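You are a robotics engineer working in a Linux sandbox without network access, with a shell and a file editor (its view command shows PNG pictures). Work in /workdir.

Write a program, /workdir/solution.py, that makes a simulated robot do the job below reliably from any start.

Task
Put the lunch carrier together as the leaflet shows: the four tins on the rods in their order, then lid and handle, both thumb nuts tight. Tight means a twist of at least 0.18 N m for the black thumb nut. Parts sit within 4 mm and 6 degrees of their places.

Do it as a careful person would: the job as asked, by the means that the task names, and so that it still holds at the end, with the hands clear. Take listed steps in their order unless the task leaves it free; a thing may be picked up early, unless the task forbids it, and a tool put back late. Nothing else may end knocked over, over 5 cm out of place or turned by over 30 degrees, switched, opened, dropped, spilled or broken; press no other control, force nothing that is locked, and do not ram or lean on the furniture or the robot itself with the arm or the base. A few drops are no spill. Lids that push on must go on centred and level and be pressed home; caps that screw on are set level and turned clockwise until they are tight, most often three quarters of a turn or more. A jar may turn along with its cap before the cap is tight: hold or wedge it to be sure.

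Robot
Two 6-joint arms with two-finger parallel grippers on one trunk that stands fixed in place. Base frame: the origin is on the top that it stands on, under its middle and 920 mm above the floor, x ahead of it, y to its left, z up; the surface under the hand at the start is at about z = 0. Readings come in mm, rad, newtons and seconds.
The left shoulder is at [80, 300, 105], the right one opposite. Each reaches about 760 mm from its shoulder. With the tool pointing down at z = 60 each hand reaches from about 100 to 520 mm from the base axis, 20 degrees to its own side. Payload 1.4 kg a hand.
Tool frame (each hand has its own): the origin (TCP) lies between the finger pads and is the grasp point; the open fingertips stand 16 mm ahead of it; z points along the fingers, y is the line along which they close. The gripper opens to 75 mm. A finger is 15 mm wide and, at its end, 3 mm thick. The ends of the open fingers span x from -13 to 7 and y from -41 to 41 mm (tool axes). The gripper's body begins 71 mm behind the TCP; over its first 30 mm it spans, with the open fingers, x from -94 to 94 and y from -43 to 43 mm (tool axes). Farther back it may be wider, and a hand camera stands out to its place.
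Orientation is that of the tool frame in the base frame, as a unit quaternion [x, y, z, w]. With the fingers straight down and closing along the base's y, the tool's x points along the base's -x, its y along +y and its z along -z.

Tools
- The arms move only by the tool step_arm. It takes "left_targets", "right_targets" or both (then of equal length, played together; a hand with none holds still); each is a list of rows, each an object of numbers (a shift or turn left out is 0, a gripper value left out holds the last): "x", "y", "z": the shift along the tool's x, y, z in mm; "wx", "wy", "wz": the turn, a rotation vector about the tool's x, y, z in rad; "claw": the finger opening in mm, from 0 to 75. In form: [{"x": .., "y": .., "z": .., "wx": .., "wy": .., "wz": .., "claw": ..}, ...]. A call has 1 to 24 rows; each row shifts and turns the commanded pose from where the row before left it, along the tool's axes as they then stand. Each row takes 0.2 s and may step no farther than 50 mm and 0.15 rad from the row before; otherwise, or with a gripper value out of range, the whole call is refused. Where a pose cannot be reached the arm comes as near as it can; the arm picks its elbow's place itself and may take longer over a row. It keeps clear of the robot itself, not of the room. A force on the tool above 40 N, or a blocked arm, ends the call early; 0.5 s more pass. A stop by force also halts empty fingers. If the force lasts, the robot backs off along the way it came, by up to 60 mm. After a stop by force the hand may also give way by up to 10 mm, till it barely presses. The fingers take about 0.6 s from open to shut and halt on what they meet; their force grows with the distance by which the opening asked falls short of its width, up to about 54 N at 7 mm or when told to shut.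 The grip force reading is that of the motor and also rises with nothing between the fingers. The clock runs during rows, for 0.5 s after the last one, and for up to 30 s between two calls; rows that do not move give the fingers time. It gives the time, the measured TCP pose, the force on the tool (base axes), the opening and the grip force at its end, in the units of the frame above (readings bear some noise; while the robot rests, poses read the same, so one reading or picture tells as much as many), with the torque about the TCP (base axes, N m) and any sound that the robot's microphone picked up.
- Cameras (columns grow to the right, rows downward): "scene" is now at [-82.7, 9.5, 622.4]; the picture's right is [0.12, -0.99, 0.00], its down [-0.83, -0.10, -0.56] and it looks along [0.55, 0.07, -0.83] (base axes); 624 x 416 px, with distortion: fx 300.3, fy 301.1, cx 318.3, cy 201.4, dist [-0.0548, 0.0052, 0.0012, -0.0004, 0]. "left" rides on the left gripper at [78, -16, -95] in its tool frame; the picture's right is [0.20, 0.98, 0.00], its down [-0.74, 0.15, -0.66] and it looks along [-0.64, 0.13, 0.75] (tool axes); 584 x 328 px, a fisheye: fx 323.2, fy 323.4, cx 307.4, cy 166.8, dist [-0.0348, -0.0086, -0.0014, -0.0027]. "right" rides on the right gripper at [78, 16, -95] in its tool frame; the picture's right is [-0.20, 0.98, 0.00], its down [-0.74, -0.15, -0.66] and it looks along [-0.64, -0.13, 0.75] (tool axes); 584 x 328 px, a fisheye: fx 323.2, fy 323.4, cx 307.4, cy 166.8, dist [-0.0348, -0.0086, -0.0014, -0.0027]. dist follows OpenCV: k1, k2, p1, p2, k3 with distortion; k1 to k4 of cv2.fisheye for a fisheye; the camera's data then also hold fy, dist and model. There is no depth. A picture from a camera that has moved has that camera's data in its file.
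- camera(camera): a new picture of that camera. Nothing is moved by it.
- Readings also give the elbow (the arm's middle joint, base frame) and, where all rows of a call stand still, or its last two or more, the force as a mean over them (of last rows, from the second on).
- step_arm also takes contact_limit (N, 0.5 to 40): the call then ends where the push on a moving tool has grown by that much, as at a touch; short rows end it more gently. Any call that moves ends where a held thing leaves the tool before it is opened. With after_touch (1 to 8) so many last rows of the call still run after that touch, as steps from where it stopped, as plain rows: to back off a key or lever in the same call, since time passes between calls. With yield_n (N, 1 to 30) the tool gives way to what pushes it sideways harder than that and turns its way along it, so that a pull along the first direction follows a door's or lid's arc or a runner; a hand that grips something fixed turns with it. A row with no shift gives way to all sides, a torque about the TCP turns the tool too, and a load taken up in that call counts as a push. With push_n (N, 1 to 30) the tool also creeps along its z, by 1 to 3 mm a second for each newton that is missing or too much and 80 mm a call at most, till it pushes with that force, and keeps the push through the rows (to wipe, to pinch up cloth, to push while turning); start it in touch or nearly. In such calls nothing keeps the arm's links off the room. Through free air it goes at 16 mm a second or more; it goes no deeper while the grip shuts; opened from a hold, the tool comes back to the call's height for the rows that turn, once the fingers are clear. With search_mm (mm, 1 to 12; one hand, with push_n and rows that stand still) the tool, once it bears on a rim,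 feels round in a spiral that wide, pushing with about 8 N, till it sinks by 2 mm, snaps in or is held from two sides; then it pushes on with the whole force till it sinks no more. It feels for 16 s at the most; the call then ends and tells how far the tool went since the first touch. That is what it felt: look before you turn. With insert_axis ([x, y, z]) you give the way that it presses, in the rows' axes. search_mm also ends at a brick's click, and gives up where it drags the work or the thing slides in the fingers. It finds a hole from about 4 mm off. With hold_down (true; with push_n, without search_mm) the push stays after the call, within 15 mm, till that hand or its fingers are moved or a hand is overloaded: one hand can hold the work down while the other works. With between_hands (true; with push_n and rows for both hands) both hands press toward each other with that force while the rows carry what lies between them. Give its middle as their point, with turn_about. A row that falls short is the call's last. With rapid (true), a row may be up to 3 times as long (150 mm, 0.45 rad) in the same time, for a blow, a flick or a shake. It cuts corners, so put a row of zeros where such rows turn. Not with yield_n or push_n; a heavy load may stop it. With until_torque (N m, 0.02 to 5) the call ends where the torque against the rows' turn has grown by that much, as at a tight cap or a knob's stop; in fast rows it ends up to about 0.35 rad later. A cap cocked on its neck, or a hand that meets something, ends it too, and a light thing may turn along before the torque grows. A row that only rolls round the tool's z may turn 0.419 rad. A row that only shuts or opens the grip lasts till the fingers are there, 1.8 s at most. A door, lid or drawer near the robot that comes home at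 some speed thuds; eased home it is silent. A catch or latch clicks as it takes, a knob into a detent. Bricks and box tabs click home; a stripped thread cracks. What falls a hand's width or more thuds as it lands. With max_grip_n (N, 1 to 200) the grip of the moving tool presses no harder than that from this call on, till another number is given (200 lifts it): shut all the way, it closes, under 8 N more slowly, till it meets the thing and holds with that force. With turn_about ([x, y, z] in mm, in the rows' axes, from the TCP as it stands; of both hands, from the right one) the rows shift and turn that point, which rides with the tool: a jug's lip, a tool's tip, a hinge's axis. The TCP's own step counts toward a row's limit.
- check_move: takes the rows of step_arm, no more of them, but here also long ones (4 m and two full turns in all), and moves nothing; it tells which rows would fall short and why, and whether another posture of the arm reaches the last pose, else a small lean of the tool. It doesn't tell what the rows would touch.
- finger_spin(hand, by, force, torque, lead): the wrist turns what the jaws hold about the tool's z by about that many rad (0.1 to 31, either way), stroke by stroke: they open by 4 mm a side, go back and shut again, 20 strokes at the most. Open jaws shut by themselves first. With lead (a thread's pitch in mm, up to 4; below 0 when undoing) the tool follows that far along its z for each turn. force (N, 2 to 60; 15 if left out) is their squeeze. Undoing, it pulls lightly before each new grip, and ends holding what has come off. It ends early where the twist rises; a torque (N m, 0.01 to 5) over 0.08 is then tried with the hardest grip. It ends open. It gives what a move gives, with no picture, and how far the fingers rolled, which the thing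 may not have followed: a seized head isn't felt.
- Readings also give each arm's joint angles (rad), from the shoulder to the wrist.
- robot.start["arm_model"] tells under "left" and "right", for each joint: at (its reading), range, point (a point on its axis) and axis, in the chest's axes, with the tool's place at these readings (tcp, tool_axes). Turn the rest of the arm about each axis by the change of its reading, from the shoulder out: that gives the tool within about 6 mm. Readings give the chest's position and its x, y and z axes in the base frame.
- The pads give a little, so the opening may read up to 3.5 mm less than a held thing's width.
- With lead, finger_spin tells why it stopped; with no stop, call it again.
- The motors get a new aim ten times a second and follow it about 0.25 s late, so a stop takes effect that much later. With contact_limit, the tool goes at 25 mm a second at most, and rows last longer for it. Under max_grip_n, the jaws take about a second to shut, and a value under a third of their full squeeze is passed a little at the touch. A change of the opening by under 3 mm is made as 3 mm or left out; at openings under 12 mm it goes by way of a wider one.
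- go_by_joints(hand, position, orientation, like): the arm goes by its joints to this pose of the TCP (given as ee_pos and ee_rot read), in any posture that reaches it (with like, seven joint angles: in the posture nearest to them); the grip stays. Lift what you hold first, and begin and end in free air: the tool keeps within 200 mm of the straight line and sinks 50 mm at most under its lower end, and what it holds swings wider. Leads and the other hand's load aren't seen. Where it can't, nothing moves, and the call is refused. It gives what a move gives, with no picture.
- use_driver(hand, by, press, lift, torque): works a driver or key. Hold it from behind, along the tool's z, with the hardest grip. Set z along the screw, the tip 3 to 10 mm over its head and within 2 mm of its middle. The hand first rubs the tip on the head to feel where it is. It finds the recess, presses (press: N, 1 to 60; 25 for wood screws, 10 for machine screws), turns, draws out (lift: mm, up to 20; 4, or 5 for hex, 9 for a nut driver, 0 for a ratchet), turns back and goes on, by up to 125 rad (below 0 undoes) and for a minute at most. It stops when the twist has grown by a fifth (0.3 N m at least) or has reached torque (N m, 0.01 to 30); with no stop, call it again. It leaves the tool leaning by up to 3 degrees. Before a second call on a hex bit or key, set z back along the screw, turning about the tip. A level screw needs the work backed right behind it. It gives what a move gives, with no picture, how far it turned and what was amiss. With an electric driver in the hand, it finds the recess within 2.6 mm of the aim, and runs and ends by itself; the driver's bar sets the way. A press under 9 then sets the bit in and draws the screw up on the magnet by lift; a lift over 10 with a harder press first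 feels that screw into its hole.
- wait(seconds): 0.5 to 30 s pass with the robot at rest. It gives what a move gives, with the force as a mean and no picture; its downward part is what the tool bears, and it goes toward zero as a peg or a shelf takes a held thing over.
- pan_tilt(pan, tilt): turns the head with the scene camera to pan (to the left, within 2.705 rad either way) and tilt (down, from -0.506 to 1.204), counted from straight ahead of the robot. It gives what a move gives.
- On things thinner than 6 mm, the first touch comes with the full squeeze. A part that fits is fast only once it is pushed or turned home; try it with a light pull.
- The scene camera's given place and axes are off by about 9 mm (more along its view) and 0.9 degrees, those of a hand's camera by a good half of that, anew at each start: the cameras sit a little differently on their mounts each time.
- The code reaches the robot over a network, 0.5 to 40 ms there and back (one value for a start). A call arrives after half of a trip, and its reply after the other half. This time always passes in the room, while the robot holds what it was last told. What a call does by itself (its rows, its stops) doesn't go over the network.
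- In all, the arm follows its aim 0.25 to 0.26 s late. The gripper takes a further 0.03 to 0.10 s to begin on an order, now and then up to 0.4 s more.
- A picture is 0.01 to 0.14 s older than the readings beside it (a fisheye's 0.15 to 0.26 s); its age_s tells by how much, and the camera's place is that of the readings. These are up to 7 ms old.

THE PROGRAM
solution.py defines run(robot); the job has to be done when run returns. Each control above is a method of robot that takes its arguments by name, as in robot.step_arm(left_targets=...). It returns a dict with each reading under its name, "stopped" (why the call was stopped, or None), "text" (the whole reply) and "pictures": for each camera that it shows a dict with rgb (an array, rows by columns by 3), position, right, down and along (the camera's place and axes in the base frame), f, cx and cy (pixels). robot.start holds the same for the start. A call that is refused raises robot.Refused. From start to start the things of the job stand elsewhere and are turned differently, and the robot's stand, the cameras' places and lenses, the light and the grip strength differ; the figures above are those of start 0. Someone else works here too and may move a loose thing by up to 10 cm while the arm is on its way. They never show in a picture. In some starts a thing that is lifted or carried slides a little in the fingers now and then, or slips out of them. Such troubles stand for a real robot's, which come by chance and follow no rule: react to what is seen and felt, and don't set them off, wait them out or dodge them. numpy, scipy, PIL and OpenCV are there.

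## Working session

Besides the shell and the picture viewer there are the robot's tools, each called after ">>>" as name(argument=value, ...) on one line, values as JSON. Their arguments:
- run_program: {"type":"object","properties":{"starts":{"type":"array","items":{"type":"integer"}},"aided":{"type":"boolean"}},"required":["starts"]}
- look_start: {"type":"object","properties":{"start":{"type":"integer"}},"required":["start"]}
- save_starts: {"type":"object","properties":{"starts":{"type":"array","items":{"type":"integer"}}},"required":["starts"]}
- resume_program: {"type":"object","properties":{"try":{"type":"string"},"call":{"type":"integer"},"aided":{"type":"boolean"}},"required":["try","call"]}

Start 0 reads:
time_s: 0.0
left_ee_pos: [308.6, 296.6, 129.7]
left_ee_rot: [-0.004, 1.0, -0.003, 0.003]
left_force: [-0.1, 0.1, 0.4]
left_torque: [0.01, -0.05, 0.03]
left_opening: 74.9
left_gripper_force: 0.1
left_joint angles: [0.005, 0.07, 0.0, 1.733, 1.33, 1.564, 0.014]
left_elbow: [99.0, 300.0, 368.1]
right_ee_pos: [399.6, -296.7, 130.6]
right_ee_rot: [0.005, 1.0, 0.004, 0.005]
right_force: [-0.8, 0.1, -0.2]
right_torque: [-0.01, 0.04, 0.04]
right_opening: 74.9
right_gripper_force: 0.0
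right_joint angles: [0.003, 0.433, 0.0, 1.272, 1.428, 1.564, 0.014]
right_elbow: [191.1, -299.0, 345.2]
chest position: [0.0, -0.0, 105.0]
chest axes: [[1.0, 0.0, 0.0], [0.0, 1.0, 0.0], [0.0, 0.0, 1.0]]
head pan, tilt: [0.122, 0.983]
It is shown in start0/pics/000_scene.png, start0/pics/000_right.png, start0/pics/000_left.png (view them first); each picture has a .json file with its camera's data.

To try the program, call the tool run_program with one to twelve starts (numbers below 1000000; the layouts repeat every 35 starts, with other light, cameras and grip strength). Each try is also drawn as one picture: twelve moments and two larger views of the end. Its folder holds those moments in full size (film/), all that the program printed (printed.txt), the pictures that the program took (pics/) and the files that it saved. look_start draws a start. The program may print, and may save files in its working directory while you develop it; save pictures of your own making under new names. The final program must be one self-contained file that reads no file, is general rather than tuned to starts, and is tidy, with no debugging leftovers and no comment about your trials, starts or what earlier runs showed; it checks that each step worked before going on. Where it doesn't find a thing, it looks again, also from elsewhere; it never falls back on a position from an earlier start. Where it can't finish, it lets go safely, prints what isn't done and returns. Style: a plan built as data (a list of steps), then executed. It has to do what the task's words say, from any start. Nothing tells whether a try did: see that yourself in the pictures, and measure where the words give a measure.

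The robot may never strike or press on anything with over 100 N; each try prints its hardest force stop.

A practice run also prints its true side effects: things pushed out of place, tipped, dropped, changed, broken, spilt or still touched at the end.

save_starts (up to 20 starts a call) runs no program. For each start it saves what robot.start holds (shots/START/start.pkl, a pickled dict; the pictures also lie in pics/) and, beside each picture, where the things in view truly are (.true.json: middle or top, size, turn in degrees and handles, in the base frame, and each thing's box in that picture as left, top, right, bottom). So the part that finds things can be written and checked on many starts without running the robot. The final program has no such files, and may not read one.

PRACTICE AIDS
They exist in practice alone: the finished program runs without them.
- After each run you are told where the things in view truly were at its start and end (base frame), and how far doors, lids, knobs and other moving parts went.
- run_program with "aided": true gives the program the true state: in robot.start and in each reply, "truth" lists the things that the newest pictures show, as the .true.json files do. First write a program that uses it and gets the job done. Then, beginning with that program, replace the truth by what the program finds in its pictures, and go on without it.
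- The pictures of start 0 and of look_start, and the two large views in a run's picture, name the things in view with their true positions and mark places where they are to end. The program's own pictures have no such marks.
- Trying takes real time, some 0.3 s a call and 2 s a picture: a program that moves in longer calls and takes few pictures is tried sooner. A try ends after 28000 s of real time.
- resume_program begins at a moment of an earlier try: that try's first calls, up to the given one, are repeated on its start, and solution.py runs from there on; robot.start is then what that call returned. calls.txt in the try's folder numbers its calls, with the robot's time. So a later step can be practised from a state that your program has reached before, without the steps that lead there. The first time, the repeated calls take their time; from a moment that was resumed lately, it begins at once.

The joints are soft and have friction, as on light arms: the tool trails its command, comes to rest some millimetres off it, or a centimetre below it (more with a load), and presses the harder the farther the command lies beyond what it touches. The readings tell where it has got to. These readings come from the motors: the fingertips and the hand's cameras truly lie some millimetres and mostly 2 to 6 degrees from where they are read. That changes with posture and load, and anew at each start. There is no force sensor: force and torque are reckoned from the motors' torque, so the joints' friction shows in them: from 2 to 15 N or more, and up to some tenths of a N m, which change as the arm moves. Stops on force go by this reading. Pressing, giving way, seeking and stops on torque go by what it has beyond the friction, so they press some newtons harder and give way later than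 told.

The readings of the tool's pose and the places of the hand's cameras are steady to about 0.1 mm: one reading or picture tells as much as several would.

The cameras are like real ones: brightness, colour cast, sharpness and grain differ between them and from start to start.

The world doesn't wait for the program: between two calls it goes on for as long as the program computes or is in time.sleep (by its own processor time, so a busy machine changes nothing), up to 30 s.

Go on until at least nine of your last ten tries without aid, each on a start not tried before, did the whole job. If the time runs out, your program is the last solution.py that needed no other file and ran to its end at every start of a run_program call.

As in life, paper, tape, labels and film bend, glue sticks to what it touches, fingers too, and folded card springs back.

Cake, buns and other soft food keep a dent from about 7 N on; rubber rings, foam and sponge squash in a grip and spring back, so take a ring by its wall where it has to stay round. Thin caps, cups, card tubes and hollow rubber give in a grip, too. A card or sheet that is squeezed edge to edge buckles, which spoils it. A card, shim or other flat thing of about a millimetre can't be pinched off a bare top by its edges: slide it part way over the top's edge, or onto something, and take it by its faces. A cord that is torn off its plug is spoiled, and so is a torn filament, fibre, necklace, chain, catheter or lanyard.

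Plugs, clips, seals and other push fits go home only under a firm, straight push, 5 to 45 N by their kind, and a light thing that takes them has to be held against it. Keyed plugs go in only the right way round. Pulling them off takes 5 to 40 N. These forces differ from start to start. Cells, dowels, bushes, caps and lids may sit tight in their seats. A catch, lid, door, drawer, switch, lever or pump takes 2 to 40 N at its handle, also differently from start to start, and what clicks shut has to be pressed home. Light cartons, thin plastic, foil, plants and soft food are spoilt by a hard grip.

```bash
cd /workdir; ls -laR . | head -50; cat start0/pics/*.json; nproc; free -g; python3 -c "import cv2, scipy, numpy; print(cv2.__version__, scipy.__version__, numpy.__version__)"; python3 --version; pip list 2>/dev/null
```

```text
.:
total 16
drwxr-xr-x  4 agent agent 4096 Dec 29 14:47 .
drwxr-xr-x 22 root  root  4096 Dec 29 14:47 ..
drwxr-xr-x  2 agent agent 4096 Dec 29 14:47 pics
drwxr-xr-x  3 agent agent 4096 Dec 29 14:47 start0

./pics:
total 8
drwxr-xr-x 2 agent agent 4096 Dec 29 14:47 .
drwxr-xr-x 4 agent agent 4096 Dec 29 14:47 ..

./start0:
total 12
drwxr-xr-x 3 agent agent 4096 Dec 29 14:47 .
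drwxr-xr-x 4 agent agent 4096 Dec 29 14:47 ..
drwxr-xr-x 2 agent agent 4096 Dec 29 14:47 pics

./start0/pics:
total 960
drwxr-xr-x 2 agent agent   4096 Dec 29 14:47 .
drwxr-xr-x 3 agent agent   4096 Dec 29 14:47 ..
-rw-r--r-- 1 agent agent    275 Jan  1  1970 000_left.json
-rw-r--r-- 1 agent agent 282166 Jan  1  1970 000_left.png
-rw-r--r-- 1 agent agent    276 Jan  1  1970 000_right.json
-rw-r--r-- 1 agent agent 240735 Jan  1  1970 000_right.png
-rw-r--r-- 1 agent agent    272 Jan  1  1970 000_scene.json
-rw-r--r-- 1 agent agent 436583 Jan  1  1970 000_scene.png
{"position": [230.6, 279.0, 225.0], "right": [-0.2104, 0.9776, -0.0094], "down": [0.7315, 0.1638, 0.6619], "along": [0.6486, 0.1324, -0.7495], "f": 323.2, "cx": 307.4, "cy": 166.8, "fy": 323.4, "dist": [-0.0348, -0.0086, -0.0014, -0.0027], "model": "fisheye", "age_s": 0.233}{"position": [321.5, -280.8, 223.3], "right": [0.2135, 0.9769, 0.0084], "down": [0.7308, -0.1654, 0.6622], "along": [0.6483, -0.1353, -0.7492], "f": 323.2, "cx": 307.4, "cy": 166.8, "fy": 323.4, "dist": [-0.0348, -0.0086, -0.0014, -0.0027], "model": "fisheye", "age_s": 0.203}{"position": [-82.7, 9.5, 622.4], "right": [0.1213, -0.9926, 0.0], "down": [-0.8255, -0.1008, -0.5553], "along": [0.5512, 0.0673, -0.8317], "f": 300.3, "cx": 318.3, "cy": 201.4, "fy": 301.1, "dist": [-0.0548, 0.0052, 0.0012, -0.0004, 0], "model": "radial", "age_s": 0.026}2
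               total        used        free      shared  buff/cache   available
Mem:               3           0           3           0           0           3
Swap:              0           0           0
4.12.0 1.16.1 2.3.5
Python 3.13.15
```

View /workdir/start0/pics/000_scene.png

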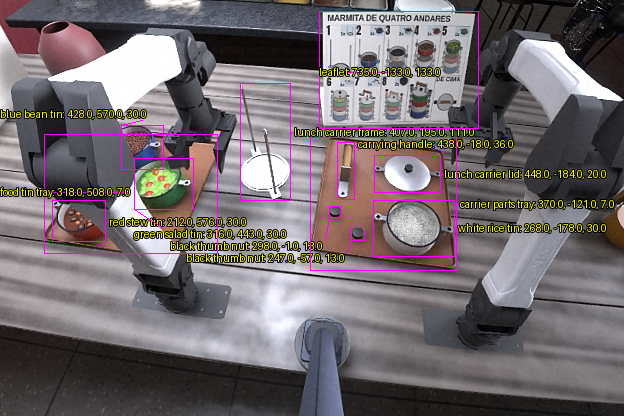

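View /workdir/start0/pics/000_right.png

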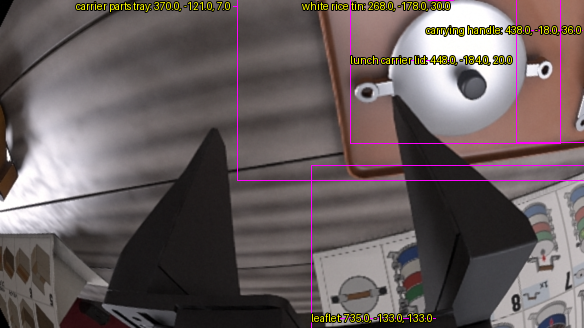

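View /workdir/start0/pics/000_left.png

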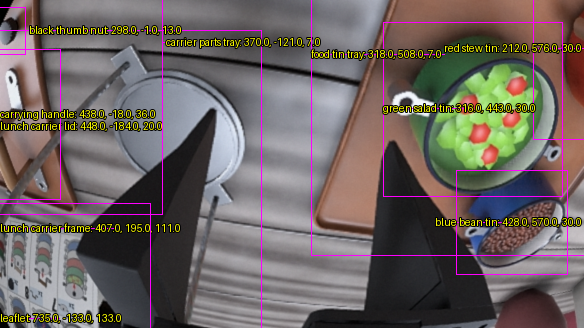

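>>> save_starts(starts=[0,1,2,3,4,5,6,7,8,9,10,11,12,13,14,15,16,17,18,19])

```text
shots/0: start.pkl, pics/000_scene.true.json, pics/000_right.true.json, pics/000_left.true.json
shots/1: start.pkl, pics/000_scene.true.json, pics/000_right.true.json, pics/000_left.true.json
shots/2: start.pkl, pics/000_scene.true.json, pics/000_right.true.json, pics/000_left.true.json
shots/3: start.pkl, pics/000_scene.true.json, pics/000_right.true.json, pics/000_left.true.json
shots/4: start.pkl, pics/000_scene.true.json, pics/000_right.true.json, pics/000_left.true.json
shots/5: start.pkl, pics/000_scene.true.json, pics/000_right.true.json, pics/000_left.true.json
shots/6: start.pkl, pics/000_scene.true.json, pics/000_right.true.json, pics/000_left.true.json
shots/7: start.pkl, pics/000_scene.true.json, pics/000_right.true.json, pics/000_left.true.json
shots/8: start.pkl, pics/000_scene.true.json, pics/000_right.true.json, pics/000_left.true.json
shots/9: start.pkl, pics/000_scene.true.json, pics/000_right.true.json, pics/000_left.true.json
shots/10: start.pkl, pics/000_scene.true.json, pics/000_right.true.json, pics/000_left.true.json
shots/11: start.pkl, pics/000_scene.true.json, pics/000_right.true.json, pics/000_left.true.json
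shots/12: start.pkl, pics/000_scene.true.json, pics/000_right.true.json, pics/000_left.true.json
shots/13: start.pkl, pics/000_scene.true.json, pics/000_right.true.json, pics/000_left.true.json
shots/14: start.pkl, pics/000_scene.true.json, pics/000_right.true.json, pics/000_left.true.json
shots/15: start.pkl, pics/000_scene.true.json, pics/000_right.true.json, pics/000_left.true.json
shots/16: start.pkl, pics/000_scene.true.json, pics/000_right.true.json, pics/000_left.true.json
shots/17: start.pkl, pics/000_scene.true.json, pics/000_right.true.json, pics/000_left.true.json
shots/18: start.pkl, pics/000_scene.true.json, pics/000_right.true.json, pics/000_left.true.json
shots/19: start.pkl, pics/000_scene.true.json, pics/000_right.true.json, pics/000_left.true.json
```

>>> look_start(start=1)

```text
time_s: 0.0
left_ee_pos: [194.4, 520.8, 127.9]
left_ee_rot: [-0.005, 1.0, -0.002, -0.006]
left_force: [-0.1, 0.6, 0.1]
left_torque: [0.01, -0.02, 0.04]
left_opening: 75.0
left_gripper_force: 0.0
left_joint angles: [-0.888, 0.056, 0.0, 1.759, 1.337, 1.578, -0.876]
left_elbow: [82.1, 327.1, 369.0]
right_ee_pos: [397.2, -296.6, 131.9]
right_ee_rot: [0.005, 1.0, 0.004, 0.0]
right_force: [-0.2, -0.3, -0.4]
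right_torque: [0.02, 0.0, -0.03]
right_opening: 75.0
right_gripper_force: 0.0
right_joint angles: [0.003, 0.433, 0.0, 1.271, 1.44, 1.562, 0.014]
right_elbow: [191.1, -298.9, 345.0]
chest position: [-0.0, 0.1, 105.1]
chest axes: [[1.0, 0.0, 0.0], [0.0, 1.0, 0.0], [0.0, 0.0, 1.0]]
head pan, tilt: [0.286, 0.951]
pictures: runs/002_start1/pics/000_scene.png, runs/002_start1/pics/000_right.png, runs/002_start1/pics/000_left.png
```

```bash
cd /workdir; ls shots/0 shots/0/pics; cat shots/0/pics/000_scene.true.json; python3 -c "
import pickle
d=pickle.load(open('shots/0/start.pkl','rb'))
for k,v in d.items():
    if k=='pictures':
        for c,p in v.items(): print(c,{kk:(vv if kk!='rgb' else vv.shape) for kk,vv in p.items()})
    else: print(k,':',v)
"
```

```text
shots/0:
pics
start.pkl

shots/0/pics:
000_left.json
000_left.png
000_left.true.json
000_right.json
000_right.png
000_right.true.json
000_scene.json
000_scene.png
000_scene.true.json
{"time_s": 0.0, "things": [{"name": "lunch carrier frame", "centre": [407.0, 195.0, 111.0], "size": [186.0, 132.0, 222.0], "yaw": 31.0, "tilt": 0, "foot_top_z": [0.0, 222.0], "box": [240, 83, 290, 200]}, {"name": "blue bean tin", "centre": [428.0, 570.0, 30.0], "size": [178.0, 122.0, 52.0], "yaw": -90.0, "tilt": 0, "foot_top_z": [4.0, 56.0], "box": [121, 125, 163, 169]}, {"name": "white rice tin", "centre": [268.0, -178.0, 30.0], "size": [178.0, 122.0, 52.0], "yaw": -95.0, "tilt": 0, "foot_top_z": [4.0, 56.0], "box": [373, 200, 454, 256]}, {"name": "red stew tin", "centre": [212.0, 576.0, 30.0], "size": [178.0, 122.0, 52.0], "yaw": -94.0, "tilt": 0, "foot_top_z": [4.0, 56.0], "box": [52, 200, 105, 241]}, {"name": "green salad tin", "centre": [316.0, 443.0, 30.0], "size": [178.0, 122.0, 52.0], "yaw": -92.0, "tilt": 0, "foot_top_z": [4.0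, 56.0], "box": [134, 158, 193, 209]}, {"name": "lunch carrier lid", "centre": [448.0, -184.0, 20.0], "size": [178.0, 124.0, 31.0], "yaw": -89.0, "tilt": 0, "foot_top_z": [4.0, 35.0], "box": [374, 155, 440, 192]}, {"name": "carrying handle", "centre": [438.0, -18.0, 36.0], "size": [184.0, 24.0, 63.0], "yaw": -2.0, "tilt": 0, "foot_top_z": [4.0, 67.0], "box": [337, 142, 354, 199]}, {"name": "black thumb nut", "centre": [298.0, -1.0, 13.0], "size": [27.0, 27.0, 18.0], "yaw": 88.0, "tilt": 0, "foot_top_z": [4.0, 22.0], "box": [329, 206, 341, 217]}, {"name": "black thumb nut", "centre": [247.0, -57.0, 13.0], "size": [27.0, 27.0, 18.0], "yaw": 88.0, "tilt": 0, "foot_top_z": [4.0, 22.0], "box": [351, 227, 364, 240]}, {"name": "carrier parts tray", "centre": [370.0, -121.0, 7.0], "size": [330.0, 360.0, 14.0], "yaw": -92.0, "tilt": 0, "foot_top_z": [0.0, 14.0], "box": [310, 137, 456, 270]}, {"name": "food tin tray", "centre": [318.0, 508.0, 7.0], "size": [330.0, 360.0, 14.0], "yaw": -92.0, "tilt": 0, "foot_top_z": [0.0, 14.0], "box": [44, 134, 217, 253]}, {"name": "leaflet", "centre": [735.0, -133.0, 133.0], "size": [420.0, 193.0, 265.0], "yaw": -80.0, "tilt": 0, "foot_top_z": [0.0, 265.0], "box": [319, 11, 478, 128]}]}stopped : None
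text : time_s: 0.0
left_ee_pos: [308.6, 296.6, 129.7]
left_ee_rot: [-0.004, 1.0, -0.003, 0.003]
left_force: [-0.1, 0.1, 0.4]
left_torque: [0.01, -0.05, 0.03]
left_opening: 74.9
left_gripper_force: 0.1
left_joint angles: [0.005, 0.07, 0.0, 1.733, 1.33, 1.564, 0.014]
left_elbow: [99.0, 300.0, 368.1]
right_ee_pos: [399.6, -296.7, 130.6]
right_ee_rot: [0.005, 1.0, 0.004, 0.005]
right_force: [-0.8, 0.1, -0.2]
right_torque: [-0.01, 0.04, 0.04]
right_opening: 74.9
right_gripper_force: 0.0
right_joint angles: [0.003, 0.433, 0.0, 1.272, 1.428, 1.564, 0.014]
right_elbow: [191.1, -299.0, 345.2]
chest position: [0.0, -0.0, 105.0]
chest axes: [[1.0, 0.0, 0.0], [0.0, 1.0, 0.0], [0.0, 0.0, 1.0]]
head pan, tilt: [0.122, 0.983]
time_s : 0.0
left_ee_pos : [308.6, 296.6, 129.7]
left_ee_rot : [-0.004, 1.0, -0.003, 0.003]
left_force : [-0.1, 0.1, 0.4]
left_torque : [0.01, -0.05, 0.03]
left_opening : 74.9
left_gripper_force : 0.1
left_joint angles : [0.005, 0.07, 0.0, 1.733, 1.33, 1.564, 0.014]
left_elbow : [99.0, 300.0, 368.1]
right_ee_pos : [399.6, -296.7, 130.6]
right_ee_rot : [0.005, 1.0, 0.004, 0.005]
right_force : [-0.8, 0.1, -0.2]
right_torque : [-0.01, 0.04, 0.04]
right_opening : 74.9
right_gripper_force : 0.0
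right_joint angles : [0.003, 0.433, 0.0, 1.272, 1.428, 1.564, 0.014]
right_elbow : [191.1, -299.0, 345.2]
chest position : [0.0, -0.0, 105.0]
chest axes : [[1.0, 0.0, 0.0], [0.0, 1.0, 0.0], [0.0, 0.0, 1.0]]
head pan, tilt : [0.122, 0.983]
scene {'position': array([-82.7,   9.5, 622.4]), 'right': array([ 0.1213, -0.9926,  0.    ]), 'down': array([-0.8255, -0.1008, -0.5553]), 'along': array([ 0.5512,  0.0673, -0.8317]), 'f': 300.3, 'cx': 318.3, 'cy': 201.4, 'fy': 301.1, 'dist': array([-0.0548,  0.0052,  0.0012, -0.0004,  0.    ]), 'model': 'radial', 'age_s': 0.026, 'rgb': (416, 624, 3)}
right {'position': array([ 321.5, -280.8,  223.3]), 'right': array([0.2135, 0.9769, 0.0084]), 'down': array([ 0.7308, -0.1654,  0.6622]), 'along': array([ 0.6483, -0.1353, -0.7492]), 'f': 323.2, 'cx': 307.4, 'cy': 166.8, 'fy': 323.4, 'dist': array([-0.0348, -0.0086, -0.0014, -0.0027]), 'model': 'fisheye', 'age_s': 0.203, 'rgb': (328, 584, 3)}
left {'position': array([230.6, 279. , 225. ]), 'right': array([-0.2104,  0.9776, -0.0094]), 'down': array([0.7315, 0.1638, 0.6619]), 'along': array([ 0.6486,  0.1324, -0.7495]), 'f': 323.2, 'cx': 307.4, 'cy': 166.8, 'fy': 323.4, 'dist': array([-0.0348, -0.0086, -0.0014, -0.0027]), 'model': 'fisheye', 'age_s': 0.233, 'rgb': (328, 584, 3)}
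arm_model : {'left': {'at': [0.00593, 0.07051, 0.0, 1.73259, 1.33064, 1.56347, 0.01396], 'range': [[-2.58309, 3.01942], [-1.53589, 2.05949], [0.0, 0.0], [0.03491, 3.05433], [-1.53589, 1.53589], [0.03491, 3.10669], [-2.05949, 2.05949]], 'point': [[60.0, 300.0, -40.9], [80.0, 299.9, 0.0], [80.0, 299.9, 0.0], [98.6, 299.7, 263.4], [350.8, 298.3, 265.3], [390.9, 298.0, 191.7], [351.7, 298.0, 156.1]], 'axis': [[0.0, 0.0, -1.0], [0.0059, 1.0, 0.0], [0.0, 0.0, 0.0], [0.0059, 1.0, 0.0], [0.0059, 1.0, 0.0], [1.0, -0.0059, 0.0078], [-0.0077, 0.0073, 0.9999]], 'slides': [False, False, False, False, False, False, False], 'tcp': [308.7, 296.7, 24.7], 'tool_axes': [[-0.9999, -0.008, -0.0077], [-0.008, 0.9999, -0.0074], [0.0077, -0.0073, -0.9999]]}, 'right': {'at': [0.00384, 0.43371, 0.0, 1.27165, 1.42785, 1.56382, 0.01431], 'range': [[-2.58309, 3.01942], [-1.53589, 2.05949], [0.0, 0.0], [0.03491, 3.05433], [-1.53589, 1.53589], [0.03491, 3.10669], [-2.05949, 2.05949]], 'point': [[60.0, -300.0, -40.9], [80.0, -299.9, 0.0], [80.0, -299.9, 0.0], [190.9, -299.5, 239.6], [441.8, -298.5, 266.2], [481.9, -298.4, 192.6], [442.7, -298.3, 156.9]], 'axis': [[0.0, 0.0, 1.0], [-0.0038, 1.0, 0.0], [0.0, 0.0, 0.0], [-0.0038, 1.0, 0.0], [-0.0038, 1.0, 0.0], [-1.0, -0.0038, -0.0085], [0.0085, 0.0069, -0.9999]], 'slides': [False, False, False, False, False, False, False], 'tcp': [399.8, -296.9, 25.6], 'tool_axes': [[-0.9999, 0.0105, -0.0084], [0.0105, 0.9999, 0.007], [0.0085, 0.0069, -0.9999]]}}
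```

View /workdir/runs/002_start1/pics/000_scene.png

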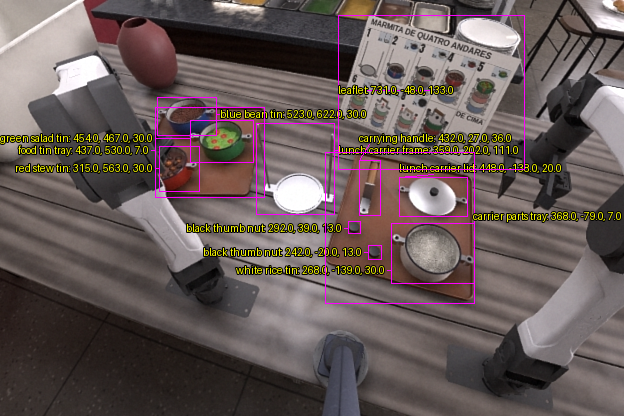

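>>> save_starts(starts=[20,21,22,23,24,25,26,27,28,29,30,31,32,33,34,35,36,37,38,39])

```text
shots/20: start.pkl, pics/000_scene.true.json, pics/000_right.true.json, pics/000_left.true.json
shots/21: start.pkl, pics/000_scene.true.json, pics/000_right.true.json, pics/000_left.true.json
shots/22: start.pkl, pics/000_scene.true.json, pics/000_right.true.json, pics/000_left.true.json
shots/23: start.pkl, pics/000_scene.true.json, pics/000_right.true.json, pics/000_left.true.json
shots/24: start.pkl, pics/000_scene.true.json, pics/000_right.true.json, pics/000_left.true.json
shots/25: start.pkl, pics/000_scene.true.json, pics/000_right.true.json, pics/000_left.true.json
shots/26: start.pkl, pics/000_scene.true.json, pics/000_right.true.json, pics/000_left.true.json
shots/27: start.pkl, pics/000_scene.true.json, pics/000_right.true.json, pics/000_left.true.json
shots/28: start.pkl, pics/000_scene.true.json, pics/000_right.true.json, pics/000_left.true.json
shots/29: start.pkl, pics/000_scene.true.json, pics/000_right.true.json, pics/000_left.true.json
shots/30: start.pkl, pics/000_scene.true.json, pics/000_right.true.json, pics/000_left.true.json
shots/31: start.pkl, pics/000_scene.true.json, pics/000_right.true.json, pics/000_left.true.json
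shots/32: start.pkl, pics/000_scene.true.json, pics/000_right.true.json, pics/000_left.true.json
shots/33: start.pkl, pics/000_scene.true.json, pics/000_right.true.json, pics/000_left.true.json
shots/34: start.pkl, pics/000_scene.true.json, pics/000_right.true.json, pics/000_left.true.json
shots/35: start.pkl, pics/000_scene.true.json, pics/000_right.true.json, pics/000_left.true.json
shots/36: start.pkl, pics/000_scene.true.json, pics/000_right.true.json, pics/000_left.true.json
shots/37: start.pkl, pics/000_scene.true.json, pics/000_right.true.json, pics/000_left.true.json
shots/38: start.pkl, pics/000_scene.true.json, pics/000_right.true.json, pics/000_left.true.json
shots/39: start.pkl, pics/000_scene.true.json, pics/000_right.true.json, pics/000_left.true.json
```

```bash
cd /workdir; mkdir -p dev; cat > dev/overview.py <<'E'
import pickle, json, numpy as np, cv2
for s in range(40):
    d=pickle.load(open(f'shots/{s}/start.pkl','rb'))
    t=json.load(open(f'shots/{s}/pics/000_scene.true.json'))['things']
    print(s, 'L',d['left_ee_pos'],'R',d['right_ee_pos'], d['head pan, tilt'])
    print('    ', '; '.join(f"{x['name'].replace('lunch carrier ','').replace(' tin','')[:9]} {x['centre'][0]:.0f},{x['centre'][1]:.0f} {x['yaw']:.0f}" for x in t))
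E
python3 dev/overview.py
```

```text
0 L [308.6, 296.6, 129.7] R [399.6, -296.7, 130.6] [0.122, 0.983]
     frame 407,195 31; blue bean 428,570 -90; white ric 268,-178 -95; red stew 212,576 -94; green sal 316,443 -92; lid 448,-184 -89; carrying  438,-18 -2; black thu 298,-1 88; black thu 247,-57 88; carrier p 370,-121 -92; food tray 318,508 -92; leaflet 735,-133 -80
1 L [194.4, 520.8, 127.9] R [397.2, -296.6, 131.9] [0.286, 0.951]
     frame 359,202 -85; blue bean 523,622 -73; white ric 268,-139 -92; red stew 315,563 -76; green sal 454,467 -74; lid 448,-138 -87; carrying  432,27 0; black thu 292,39 90; black thu 242,-20 90; carrier p 368,-79 -90; food tray 437,530 -74; leaflet 731,-48 -105
2 L [399.1, 296.1, 125.4] R [399.8, -296.3, 130.8] [0.204, 0.855]
     frame 397,87 -90; blue bean 445,516 -75; white ric 247,-270 -101; red stew 235,465 -78; green sal 371,364 -76; lid 425,-296 -95; carrying  434,-131 -8; black thu 297,-97 82; black thu 239,-148 82; carrier p 354,-225 -98; food tray 355,428 -76; leaflet 710,-154 -90
3 L [399.6, 296.2, 130.4] R [399.7, -296.9, 130.8] [0.267, 0.984]
     frame 400,87 -151; blue bean 486,464 -100; white ric 312,-276 -93; red stew 274,504 -103; green sal 355,356 -101; lid 492,-277 -87; carrying  478,-112 0; black thu 338,-98 90; black thu 288,-156 90; carrier p 412,-217 -90; food tray 367,420 -101; leaflet 736,-169 -85
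4 L [399.3, 297.0, 135.6] R [399.5, -296.9, 130.3] [0.407, 1.019]
     frame 422,159 -3; blue bean 498,534 -77; white ric 221,-191 -103; red stew 286,490 -80; green sal 418,385 -78; lid 398,-223 -97; carrying  412,-58 -10; black thu 277,-20 80; black thu 217,-68 80; food tray 405,448 -78; carrier p 330,-150 -100; leaflet 673,-239 -90
5 L [397.2, 296.3, 131.8] R [399.2, -296.9, 130.5] [0.054, 0.831]
     frame 355,94 -6; blue bean 500,483 -84; white ric 271,-277 -102; red stew 284,464 -87; green sal 403,344 -85; lid 448,-306 -96; carrying  460,-141 -9; black thu 324,-105 81; black thu 265,-154 81; carrier p 379,-234 -99; food tray 398,409 -85; leaflet 780,-171 -92
6 L [399.8, 296.9, 119.5] R [399.8, -296.4, 130.8] [0.183, 0.81]
     frame 420,72 163; blue bean 529,471 -101; white ric 247,-279 -92; red stew 318,516 -104; green sal 396,367 -102; lid 427,-275 -86; carrying  409,-111 1; black thu 269,-100 91; black thu 220,-159 91; carrier p 346,-217 -89; food tray 410,430 -102; leaflet 721,-118 -102Traceback (most recent call last):
  File "/workdir/dev/overview.py", line 5, in <module>
    print(s, 'L',d['left_ee_pos'],'R',d['right_ee_pos'], d['head pan, tilt'])
                                                         ~^^^^^^^^^^^^^^^^^^
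KeyError: 'head pan, tilt'
```

```bash
cd /workdir; sed -i "s/d\['head pan, tilt'\]/d.get('head pan, tilt')/" dev/overview.py; python3 dev/overview.py | tail -n +15; python3 -c "
import pickle
d=pickle.load(open('shots/7/start.pkl','rb')); print(d['text'], d.keys())"
```

```text
7 L [308.6, 296.9, 129.8] R [399.8, -296.6, 130.7] None
     frame 406,222 40; blue bean 443,594 -87; white ric 249,-159 -101; red stew 227,587 -90; green sal 339,460 -88; lid 427,-183 -95; carrying  434,-17 -8; black thu 297,14 82; black thu 240,-36 82; carrier p 356,-113 -98; food tray 337,525 -88; leaflet 702,-7 -83
8 L [399.8, 297.9, 124.4] R [399.7, -296.9, 114.6] [0.246, 0.909]
     frame 358,242 141; blue bean 410,611 -109; white ric 230,-121 -92; red stew 207,685 -112; green sal 264,526 -110; lid 410,-118 -86; carrying  392,47 1; black thu 252,57 91; black thu 203,-2 91; carrier p 329,-59 -89; leaflet 651,-118 -97; food tray 286,587 -110; red tape  244,-701 10
9 L [399.3, 300.2, 124.2] R [399.7, -296.6, 130.5] [0.243, 0.97]
     frame 395,152 -110; blue bean 463,508 -88; white ric 263,-211 -95; red stew 247,507 -92; green sal 356,378 -90; lid 443,-217 -89; carrying  434,-52 -2; black thu 294,-34 88; black thu 242,-90 88; food tray 355,443 -90; carrier p 365,-154 -92; leaflet 688,-169 -87
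10 L [399.8, 297.3, 123.7] R [399.7, -296.7, 130.6] [0.386, 1.009]
     frame 345,215 -95; blue bean 477,619 -80; white ric 289,-153 -93; red stew 264,584 -83; green sal 391,473 -81; lid 469,-155 -88; carrying  456,10 -1; black thu 316,25 89; black thu 265,-33 89; carrier p 390,-94 -91; food tray 381,537 -81; leaflet 694,-92 -88
11 L [399.1, 297.2, 121.4] R [399.9, -297.5, 130.7] [0.188, 0.951]
     frame 396,92 -92; blue bean 519,479 -81; white ric 235,-253 -95; red stew 304,451 -85; green sal 428,336 -83; lid 415,-258 -89; carrying  406,-93 -2; black thu 266,-75 88; black thu 214,-132 88; food tray 420,401 -83; carrier p 337,-196 -92; leaflet 673,-115 -90
12 L [399.4, 296.1, 133.3] R [397.8, -298.0, 131.9] [0.096, 0.775]
     frame 347,106 11; blue bean 459,501 -81; white ric 277,-244 -96; red stew 246,471 -84; green sal 371,358 -82; lid 456,-254 -90; carrying  450,-88 -3; black thu 311,-68 87; black thu 258,-123 87; carrier p 380,-189 -93; food tray 362,422 -82; leaflet 741,-237 -81
13 L [399.4, 296.0, 118.7] R [399.7, -297.5, 130.5] [0.225, 1.0]
     frame 412,109 -6; blue bean 482,510 -72; white ric 264,-275 -103; red stew 275,448 -76; green sal 416,355 -74; lid 442,-305 -97; carrying  455,-140 -10; black thu 320,-103 80; black thu 260,-152 80; carrier p 373,-233 -100; food tray 397,417 -73; leaflet 698,-251 -88
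14 L [399.8, 296.4, 134.6] R [399.7, -296.7, 130.8] [0.178, 0.873]
     frame 354,83 -94; blue bean 492,456 -98; white ric 260,-273 -103; red stew 279,490 -101; green sal 365,345 -99; lid 437,-306 -98; carrying  453,-141 -11; black thu 317,-103 79; black thu 258,-151 79; carrier p 370,-233 -101; food tray 375,409 -99; leaflet 756,-180 -88
15 L [399.4, 296.5, 120.2] R [399.2, -296.9, 130.6] [0.183, 0.873]
     frame 346,119 8; blue bean 461,477 -95; white ric 241,-256 -109; red stew 247,503 -99; green sal 339,361 -97; lid 414,-308 -104; carrying  447,-145 -17; black thu 316,-93 73; black thu 252,-134 73; carrier p 354,-227 -107; food tray 346,425 -97; leaflet 697,-137 -91
16 L [399.7, 296.3, 136.2] R [399.6, -296.6, 130.7] [0.066, 0.791]
     frame 403,74 -83; blue bean 497,512 -72; white ric 254,-279 -101; red stew 290,450 -75; green sal 431,356 -73; lid 433,-306 -96; carrying  442,-141 -9; black thu 306,-107 81; black thu 248,-157 81; carrier p 362,-235 -99; food tray 412,419 -73; leaflet 690,-140 -88
17 L [399.7, 296.2, 129.9] R [399.2, -296.7, 130.6] [0.216, 0.913]
     frame 413,123 -9; blue bean 474,491 -95; white ric 260,-220 -91; red stew 259,515 -98; green sal 352,374 -96; lid 440,-216 -86; carrying  421,-51 1; black thu 280,-41 91; black thu 232,-101 91; carrier p 358,-158 -89; food tray 359,439 -96; leaflet 692,-212 -82
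18 L [399.6, 296.9, 121.7] R [399.4, -297.1, 130.9] [0.11, 0.892]
     frame 295,42 90; blue bean 465,474 -76; white ric 269,-318 -93; red stew 254,427 -80; green sal 387,324 -78; lid 449,-318 -87; carrying  434,-153 0; black thu 294,-140 90; black thu 244,-198 90; carrier p 369,-258 -90; food tray 373,387 -78; leaflet 737,-227 -96
19 L [398.9, 300.7, 122.9] R [399.4, -296.5, 122.9] [0.237, 1.044]
     frame 288,254 -180; blue bean 426,614 -103; white ric 264,-139 -93; red stew 216,666 -106; green sal 290,514 -104; lid 444,-139 -87; carrying  429,26 0; black thu 290,39 90; black thu 239,-18 90; carrier p 364,-79 -90; food tray 305,577 -104; leaflet 693,-1 -87; red tape  244,-701 10
20 L [399.6, 297.6, 133.8] R [399.7, -296.5, 134.3] [0.438, 1.038]
     frame 285,223 166; blue bean 409,602 -93; white ric 210,-127 -90; red stew 194,620 -97; green sal 290,481 -95; lid 390,-119 -85; carrying  368,45 2; black thu 228,52 92; black thu 180,-8 92; carrier p 308,-63 -88; food tray 296,546 -95; leaflet 685,-81 -96; red tape  244,-701 10
21 L [399.5, 296.6, 130.2] R [399.5, -297.4, 130.7] [0.19, 0.894]
     frame 437,118 -4; blue bean 428,513 -74; white ric 243,-286 -99; red stew 218,460 -78; green sal 355,360 -76; lid 422,-307 -94; carrying  426,-141 -7; black thu 288,-112 83; black thu 232,-164 83; carrier p 349,-238 -97; food tray 339,423 -76; leaflet 728,-189 -93
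22 L [399.7, 296.1, 130.3] R [399.2, -296.8, 131.2] None
     frame 375,124 -1; blue bean 470,500 -81; white ric 221,-197 -92; red stew 256,471 -84; green sal 381,357 -82; lid 401,-194 -86; carrying  384,-30 1; black thu 244,-18 91; black thu 195,-77 91; food tray 372,421 -82; carrier p 320,-135 -89; leaflet 663,-263 -104
23 L [399.9, 296.7, 120.4] R [400.1, -296.7, 130.6] None
     frame 438,47 101; blue bean 535,406 -95; white ric 292,-376 -75; red stew 320,429 -98; green sal 414,288 -96; lid 464,-321 -69; carrying  399,-169 18; black thu 262,-199 108; black thu 232,-270 108; carrier p 369,-289 -72; food tray 421,353 -96; leaflet 761,-228 -90
24 L [400.1, 296.2, 116.1] R [399.6, -297.0, 130.7] [0.077, 0.906]
     frame 432,107 -88; blue bean 534,469 -87; white ric 247,-265 -87; red stew 318,464 -91; green sal 429,336 -89; lid 426,-248 -81; carrying  396,-85 6; black thu 255,-85 96; black thu 211,-148 96; food tray 428,401 -89; carrier p 341,-196 -84; leaflet 705,-236 -97
25 L [399.3, 296.6, 127.3] R [400.0, -296.9, 130.6] [0.112, 0.862]
     frame 415,161 -159; blue bean 489,519 -105; white ric 298,-248 -92; red stew 282,581 -109; green sal 348,426 -107; lid 478,-245 -86; carrying  461,-81 1; black thu 321,-70 91; black thu 271,-128 91; carrier p 397,-187 -89; food tray 367,488 -107; leaflet 771,-60 -92
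26 L [398.8, 296.5, 122.9] R [399.6, -297.1, 130.7] [0.133, 0.908]
     frame 343,71 -76; blue bean 470,493 -83; white ric 291,-288 -97; red stew 255,471 -86; green sal 376,353 -84; lid 470,-300 -91; carrying  467,-135 -4; black thu 328,-112 86; black thu 274,-166 86; carrier p 395,-235 -94; food tray 369,417 -84; leaflet 711,-253 -89
27 L [399.5, 296.2, 130.4] R [399.2, -296.8, 130.7] [0.129, 0.787]
     frame 336,95 -172; blue bean 521,518 -78; white ric 261,-259 -88; red stew 309,477 -81; green sal 440,370 -79; lid 441,-244 -82; carrying  412,-81 5; black thu 272,-79 95; black thu 227,-141 95; carrier p 356,-191 -85; food tray 427,433 -79; leaflet 686,-217 -89
28 L [399.1, 296.6, 130.5] R [400.1, -296.8, 130.7] [0.321, 0.916]
     frame 401,122 -13; blue bean 452,467 -102; white ric 268,-226 -105; red stew 242,516 -105; green sal 318,364 -103; lid 444,-265 -99; carrying  465,-100 -12; black thu 331,-58 78; black thu 270,-103 78; carrier p 379,-189 -102; food tray 332,428 -103; leaflet 745,-130 -86
29 L [399.5, 297.7, 124.6] R [400.0, -296.9, 130.6] [0.197, 1.026]
     frame 352,190 -80; blue bean 493,545 -94; white ric 292,-205 -82; red stew 278,564 -97; green sal 374,425 -95; lid 469,-171 -76; carrying  423,-12 11; black thu 283,-25 101; black thu 245,-91 101; carrier p 379,-127 -79; food tray 380,489 -95; leaflet 751,-125 -93
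30 L [399.6, 296.4, 128.8] R [399.4, -296.5, 131.6] [0.154, 0.895]
     frame 385,96 -90; blue bean 442,513 -80; white ric 275,-325 -77; red stew 229,481 -84; green sal 355,369 -82; lid 448,-275 -71; carrying  388,-121 16; black thu 249,-147 106; black thu 217,-217 106; carrier p 354,-240 -74; food tray 345,433 -81; leaflet 765,-177 -94
31 L [399.9, 299.6, 118.3] R [399.4, -296.2, 130.3] [0.319, 0.986]
     frame 406,149 89; blue bean 469,514 -97; white ric 257,-252 -89; red stew 256,546 -101; green sal 343,402 -99; lid 437,-239 -83; carrying  409,-75 4; black thu 269,-73 94; black thu 223,-134 94; carrier p 352,-185 -86; food tray 352,466 -99; leaflet 686,-85 -92
32 L [399.8, 296.2, 129.8] R [399.2, -297.0, 130.4] [0.079, 0.803]
     frame 378,61 -16; blue bean 524,409 -104; white ric 269,-325 -91; red stew 316,468 -108; green sal 385,313 -106; lid 448,-319 -85; carrying  427,-154 2; black thu 287,-147 92; black thu 239,-206 92; carrier p 366,-262 -88; food tray 403,376 -106; leaflet 746,-209 -94
33 L [399.8, 296.9, 134.4] R [399.2, -296.7, 130.8] [0.169, 0.794]
     frame 391,105 -27; blue bean 456,498 -92; white ric 248,-254 -91; red stew 240,508 -95; green sal 341,373 -93; lid 428,-248 -85; carrying  407,-83 2; black thu 267,-75 92; black thu 219,-135 92; carrier p 346,-191 -88; food tray 345,438 -93; leaflet 709,-167 -90
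34 L [399.5, 298.6, 130.2] R [400.1, -296.4, 130.5] [0.258, 0.969]
     frame 354,215 90; blue bean 491,623 -74; white ric 229,-141 -104; red stew 282,570 -78; green sal 418,471 -76; lid 406,-176 -98; carrying  424,-12 -11; black thu 289,29 79; black thu 229,-18 79; carrier p 339,-102 -101; food tray 402,534 -76; leaflet 744,15 -95
35 L [308.7, 296.7, 129.9] R [399.8, -297.0, 130.6] [0.159, 0.768]
     frame 407,195 31; blue bean 428,570 -90; white ric 268,-178 -95; red stew 212,576 -94; green sal 316,443 -92; lid 448,-184 -89; carrying  438,-18 -2; black thu 298,-1 88; black thu 247,-57 88; carrier p 370,-121 -92; food tray 318,508 -92; leaflet 735,-133 -80
36 L [194.4, 520.9, 127.9] R [397.6, -296.5, 131.8] [0.162, 0.829]
     frame 359,202 -85; blue bean 523,622 -73; white ric 268,-139 -92; red stew 315,563 -76; green sal 454,467 -74; lid 448,-138 -87; carrying  432,27 0; black thu 292,39 90; black thu 242,-20 90; carrier p 368,-79 -90; food tray 437,530 -74; leaflet 731,-48 -105
37 L [399.2, 296.3, 125.2] R [399.7, -296.3, 130.6] [0.227, 0.81]
     frame 397,87 -90; blue bean 445,516 -75; white ric 247,-270 -101; red stew 235,465 -78; green sal 371,364 -76; lid 425,-296 -95; carrying  434,-131 -8; black thu 297,-97 82; black thu 239,-148 82; carrier p 354,-225 -98; food tray 355,428 -76; leaflet 710,-154 -90
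38 L [399.4, 296.5, 130.2] R [399.6, -296.9, 130.9] [0.204, 0.848]
     frame 400,87 -151; blue bean 486,464 -100; white ric 312,-276 -93; red stew 274,504 -103; green sal 355,356 -101; lid 492,-277 -87; carrying  478,-112 0; black thu 338,-98 90; black thu 288,-156 90; carrier p 412,-217 -90; food tray 367,420 -101; leaflet 736,-169 -85
39 L [399.7, 296.9, 135.5] R [399.6, -296.8, 130.7] [0.103, 0.942]
     frame 422,159 -3; blue bean 498,534 -77; white ric 221,-191 -103; red stew 286,490 -80; green sal 418,385 -78; lid 398,-223 -97; carrying  412,-58 -10; black thu 277,-20 80; black thu 217,-68 80; food tray 405,448 -78; carrier p 330,-150 -100; leaflet 673,-239 -90
time_s: 0.0
left_ee_pos: [308.6, 296.9, 129.8]
left_ee_rot: [-0.005, 1.0, -0.004, 0.003]
left_force: [-1.0, -0.3, -1.0]
left_torque: [-0.04, -0.02, -0.02]
left_opening: 75.1
left_gripper_force: 0.1
left_joint angles: [0.005, 0.07, 0.0, 1.733, 1.332, 1.564, 0.014]
left_elbow: [98.0, 299.9, 367.9]
right_ee_pos: [399.8, -296.6, 130.7]
right_ee_rot: [0.004, 1.0, 0.004, 0.004]
right_force: [-1.3, 0.7, -0.2]
right_torque: [-0.04, 0.0, -0.01]
right_opening: 75.1
right_gripper_force: 0.1
right_joint angles: [0.005, 0.435, 0.0, 1.271, 1.428, 1.562, 0.012]
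right_elbow: [191.2, -298.8, 345.0]
chest position: [-0.1, 0.0, 104.9]
chest axes: [[1.0, 0.0, 0.0], [0.0, 1.0, 0.0], [0.0, 0.0, 1.0]] dict_keys(['stopped', 'text', 'time_s', 'left_ee_pos', 'left_ee_rot', 'left_force', 'left_torque', 'left_opening', 'left_gripper_force', 'left_joint angles', 'left_elbow', 'right_ee_pos', 'right_ee_rot', 'right_force', 'right_torque', 'right_opening', 'right_gripper_force', 'right_joint angles', 'right_elbow', 'chest position', 'chest axes', 'pictures', 'arm_model'])
```

```bash
cd /workdir; cat > dev/sheet.py <<'E'
import pickle, json, numpy as np, cv2
ims=[]
for s in range(40):
    d=pickle.load(open(f'shots/{s}/start.pkl','rb'))
    im=d['pictures']['scene']['rgb'][:,:,::-1].copy()
    cv2.putText(im,str(s),(10,400),0,1,(0,255,255),2)
    ims.append(im)
for k in range(0,36,9):
    g=np.vstack([np.hstack(ims[k+3*r:k+3*r+3]) for r in range(3)])
    cv2.imwrite(f'dev/sheet{k//9}.png',g)
L=[]
for s in range(12):
    d=pickle.load(open(f'shots/{s}/start.pkl','rb'))
    t=json.load(open(f'shots/{s}/pics/000_scene.true.json'))['things']
    b=[x for x in t if x['name']=='leaflet'][0]['box']
    im=d['pictures']['scene']['rgb'][:,:,::-1]
    c=im[max(0,b[1]):b[3],b[0]:b[2]]
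    L.append(cv2.resize(c,(600,450),interpolation=cv2.INTER_CUBIC))
cv2.imwrite('dev/leaf.png',np.vstack([np.hstack(L[3*r:3*r+3]) for r in range(4)]))
E
python3 dev/sheet.py
```

```text
(no output)
```

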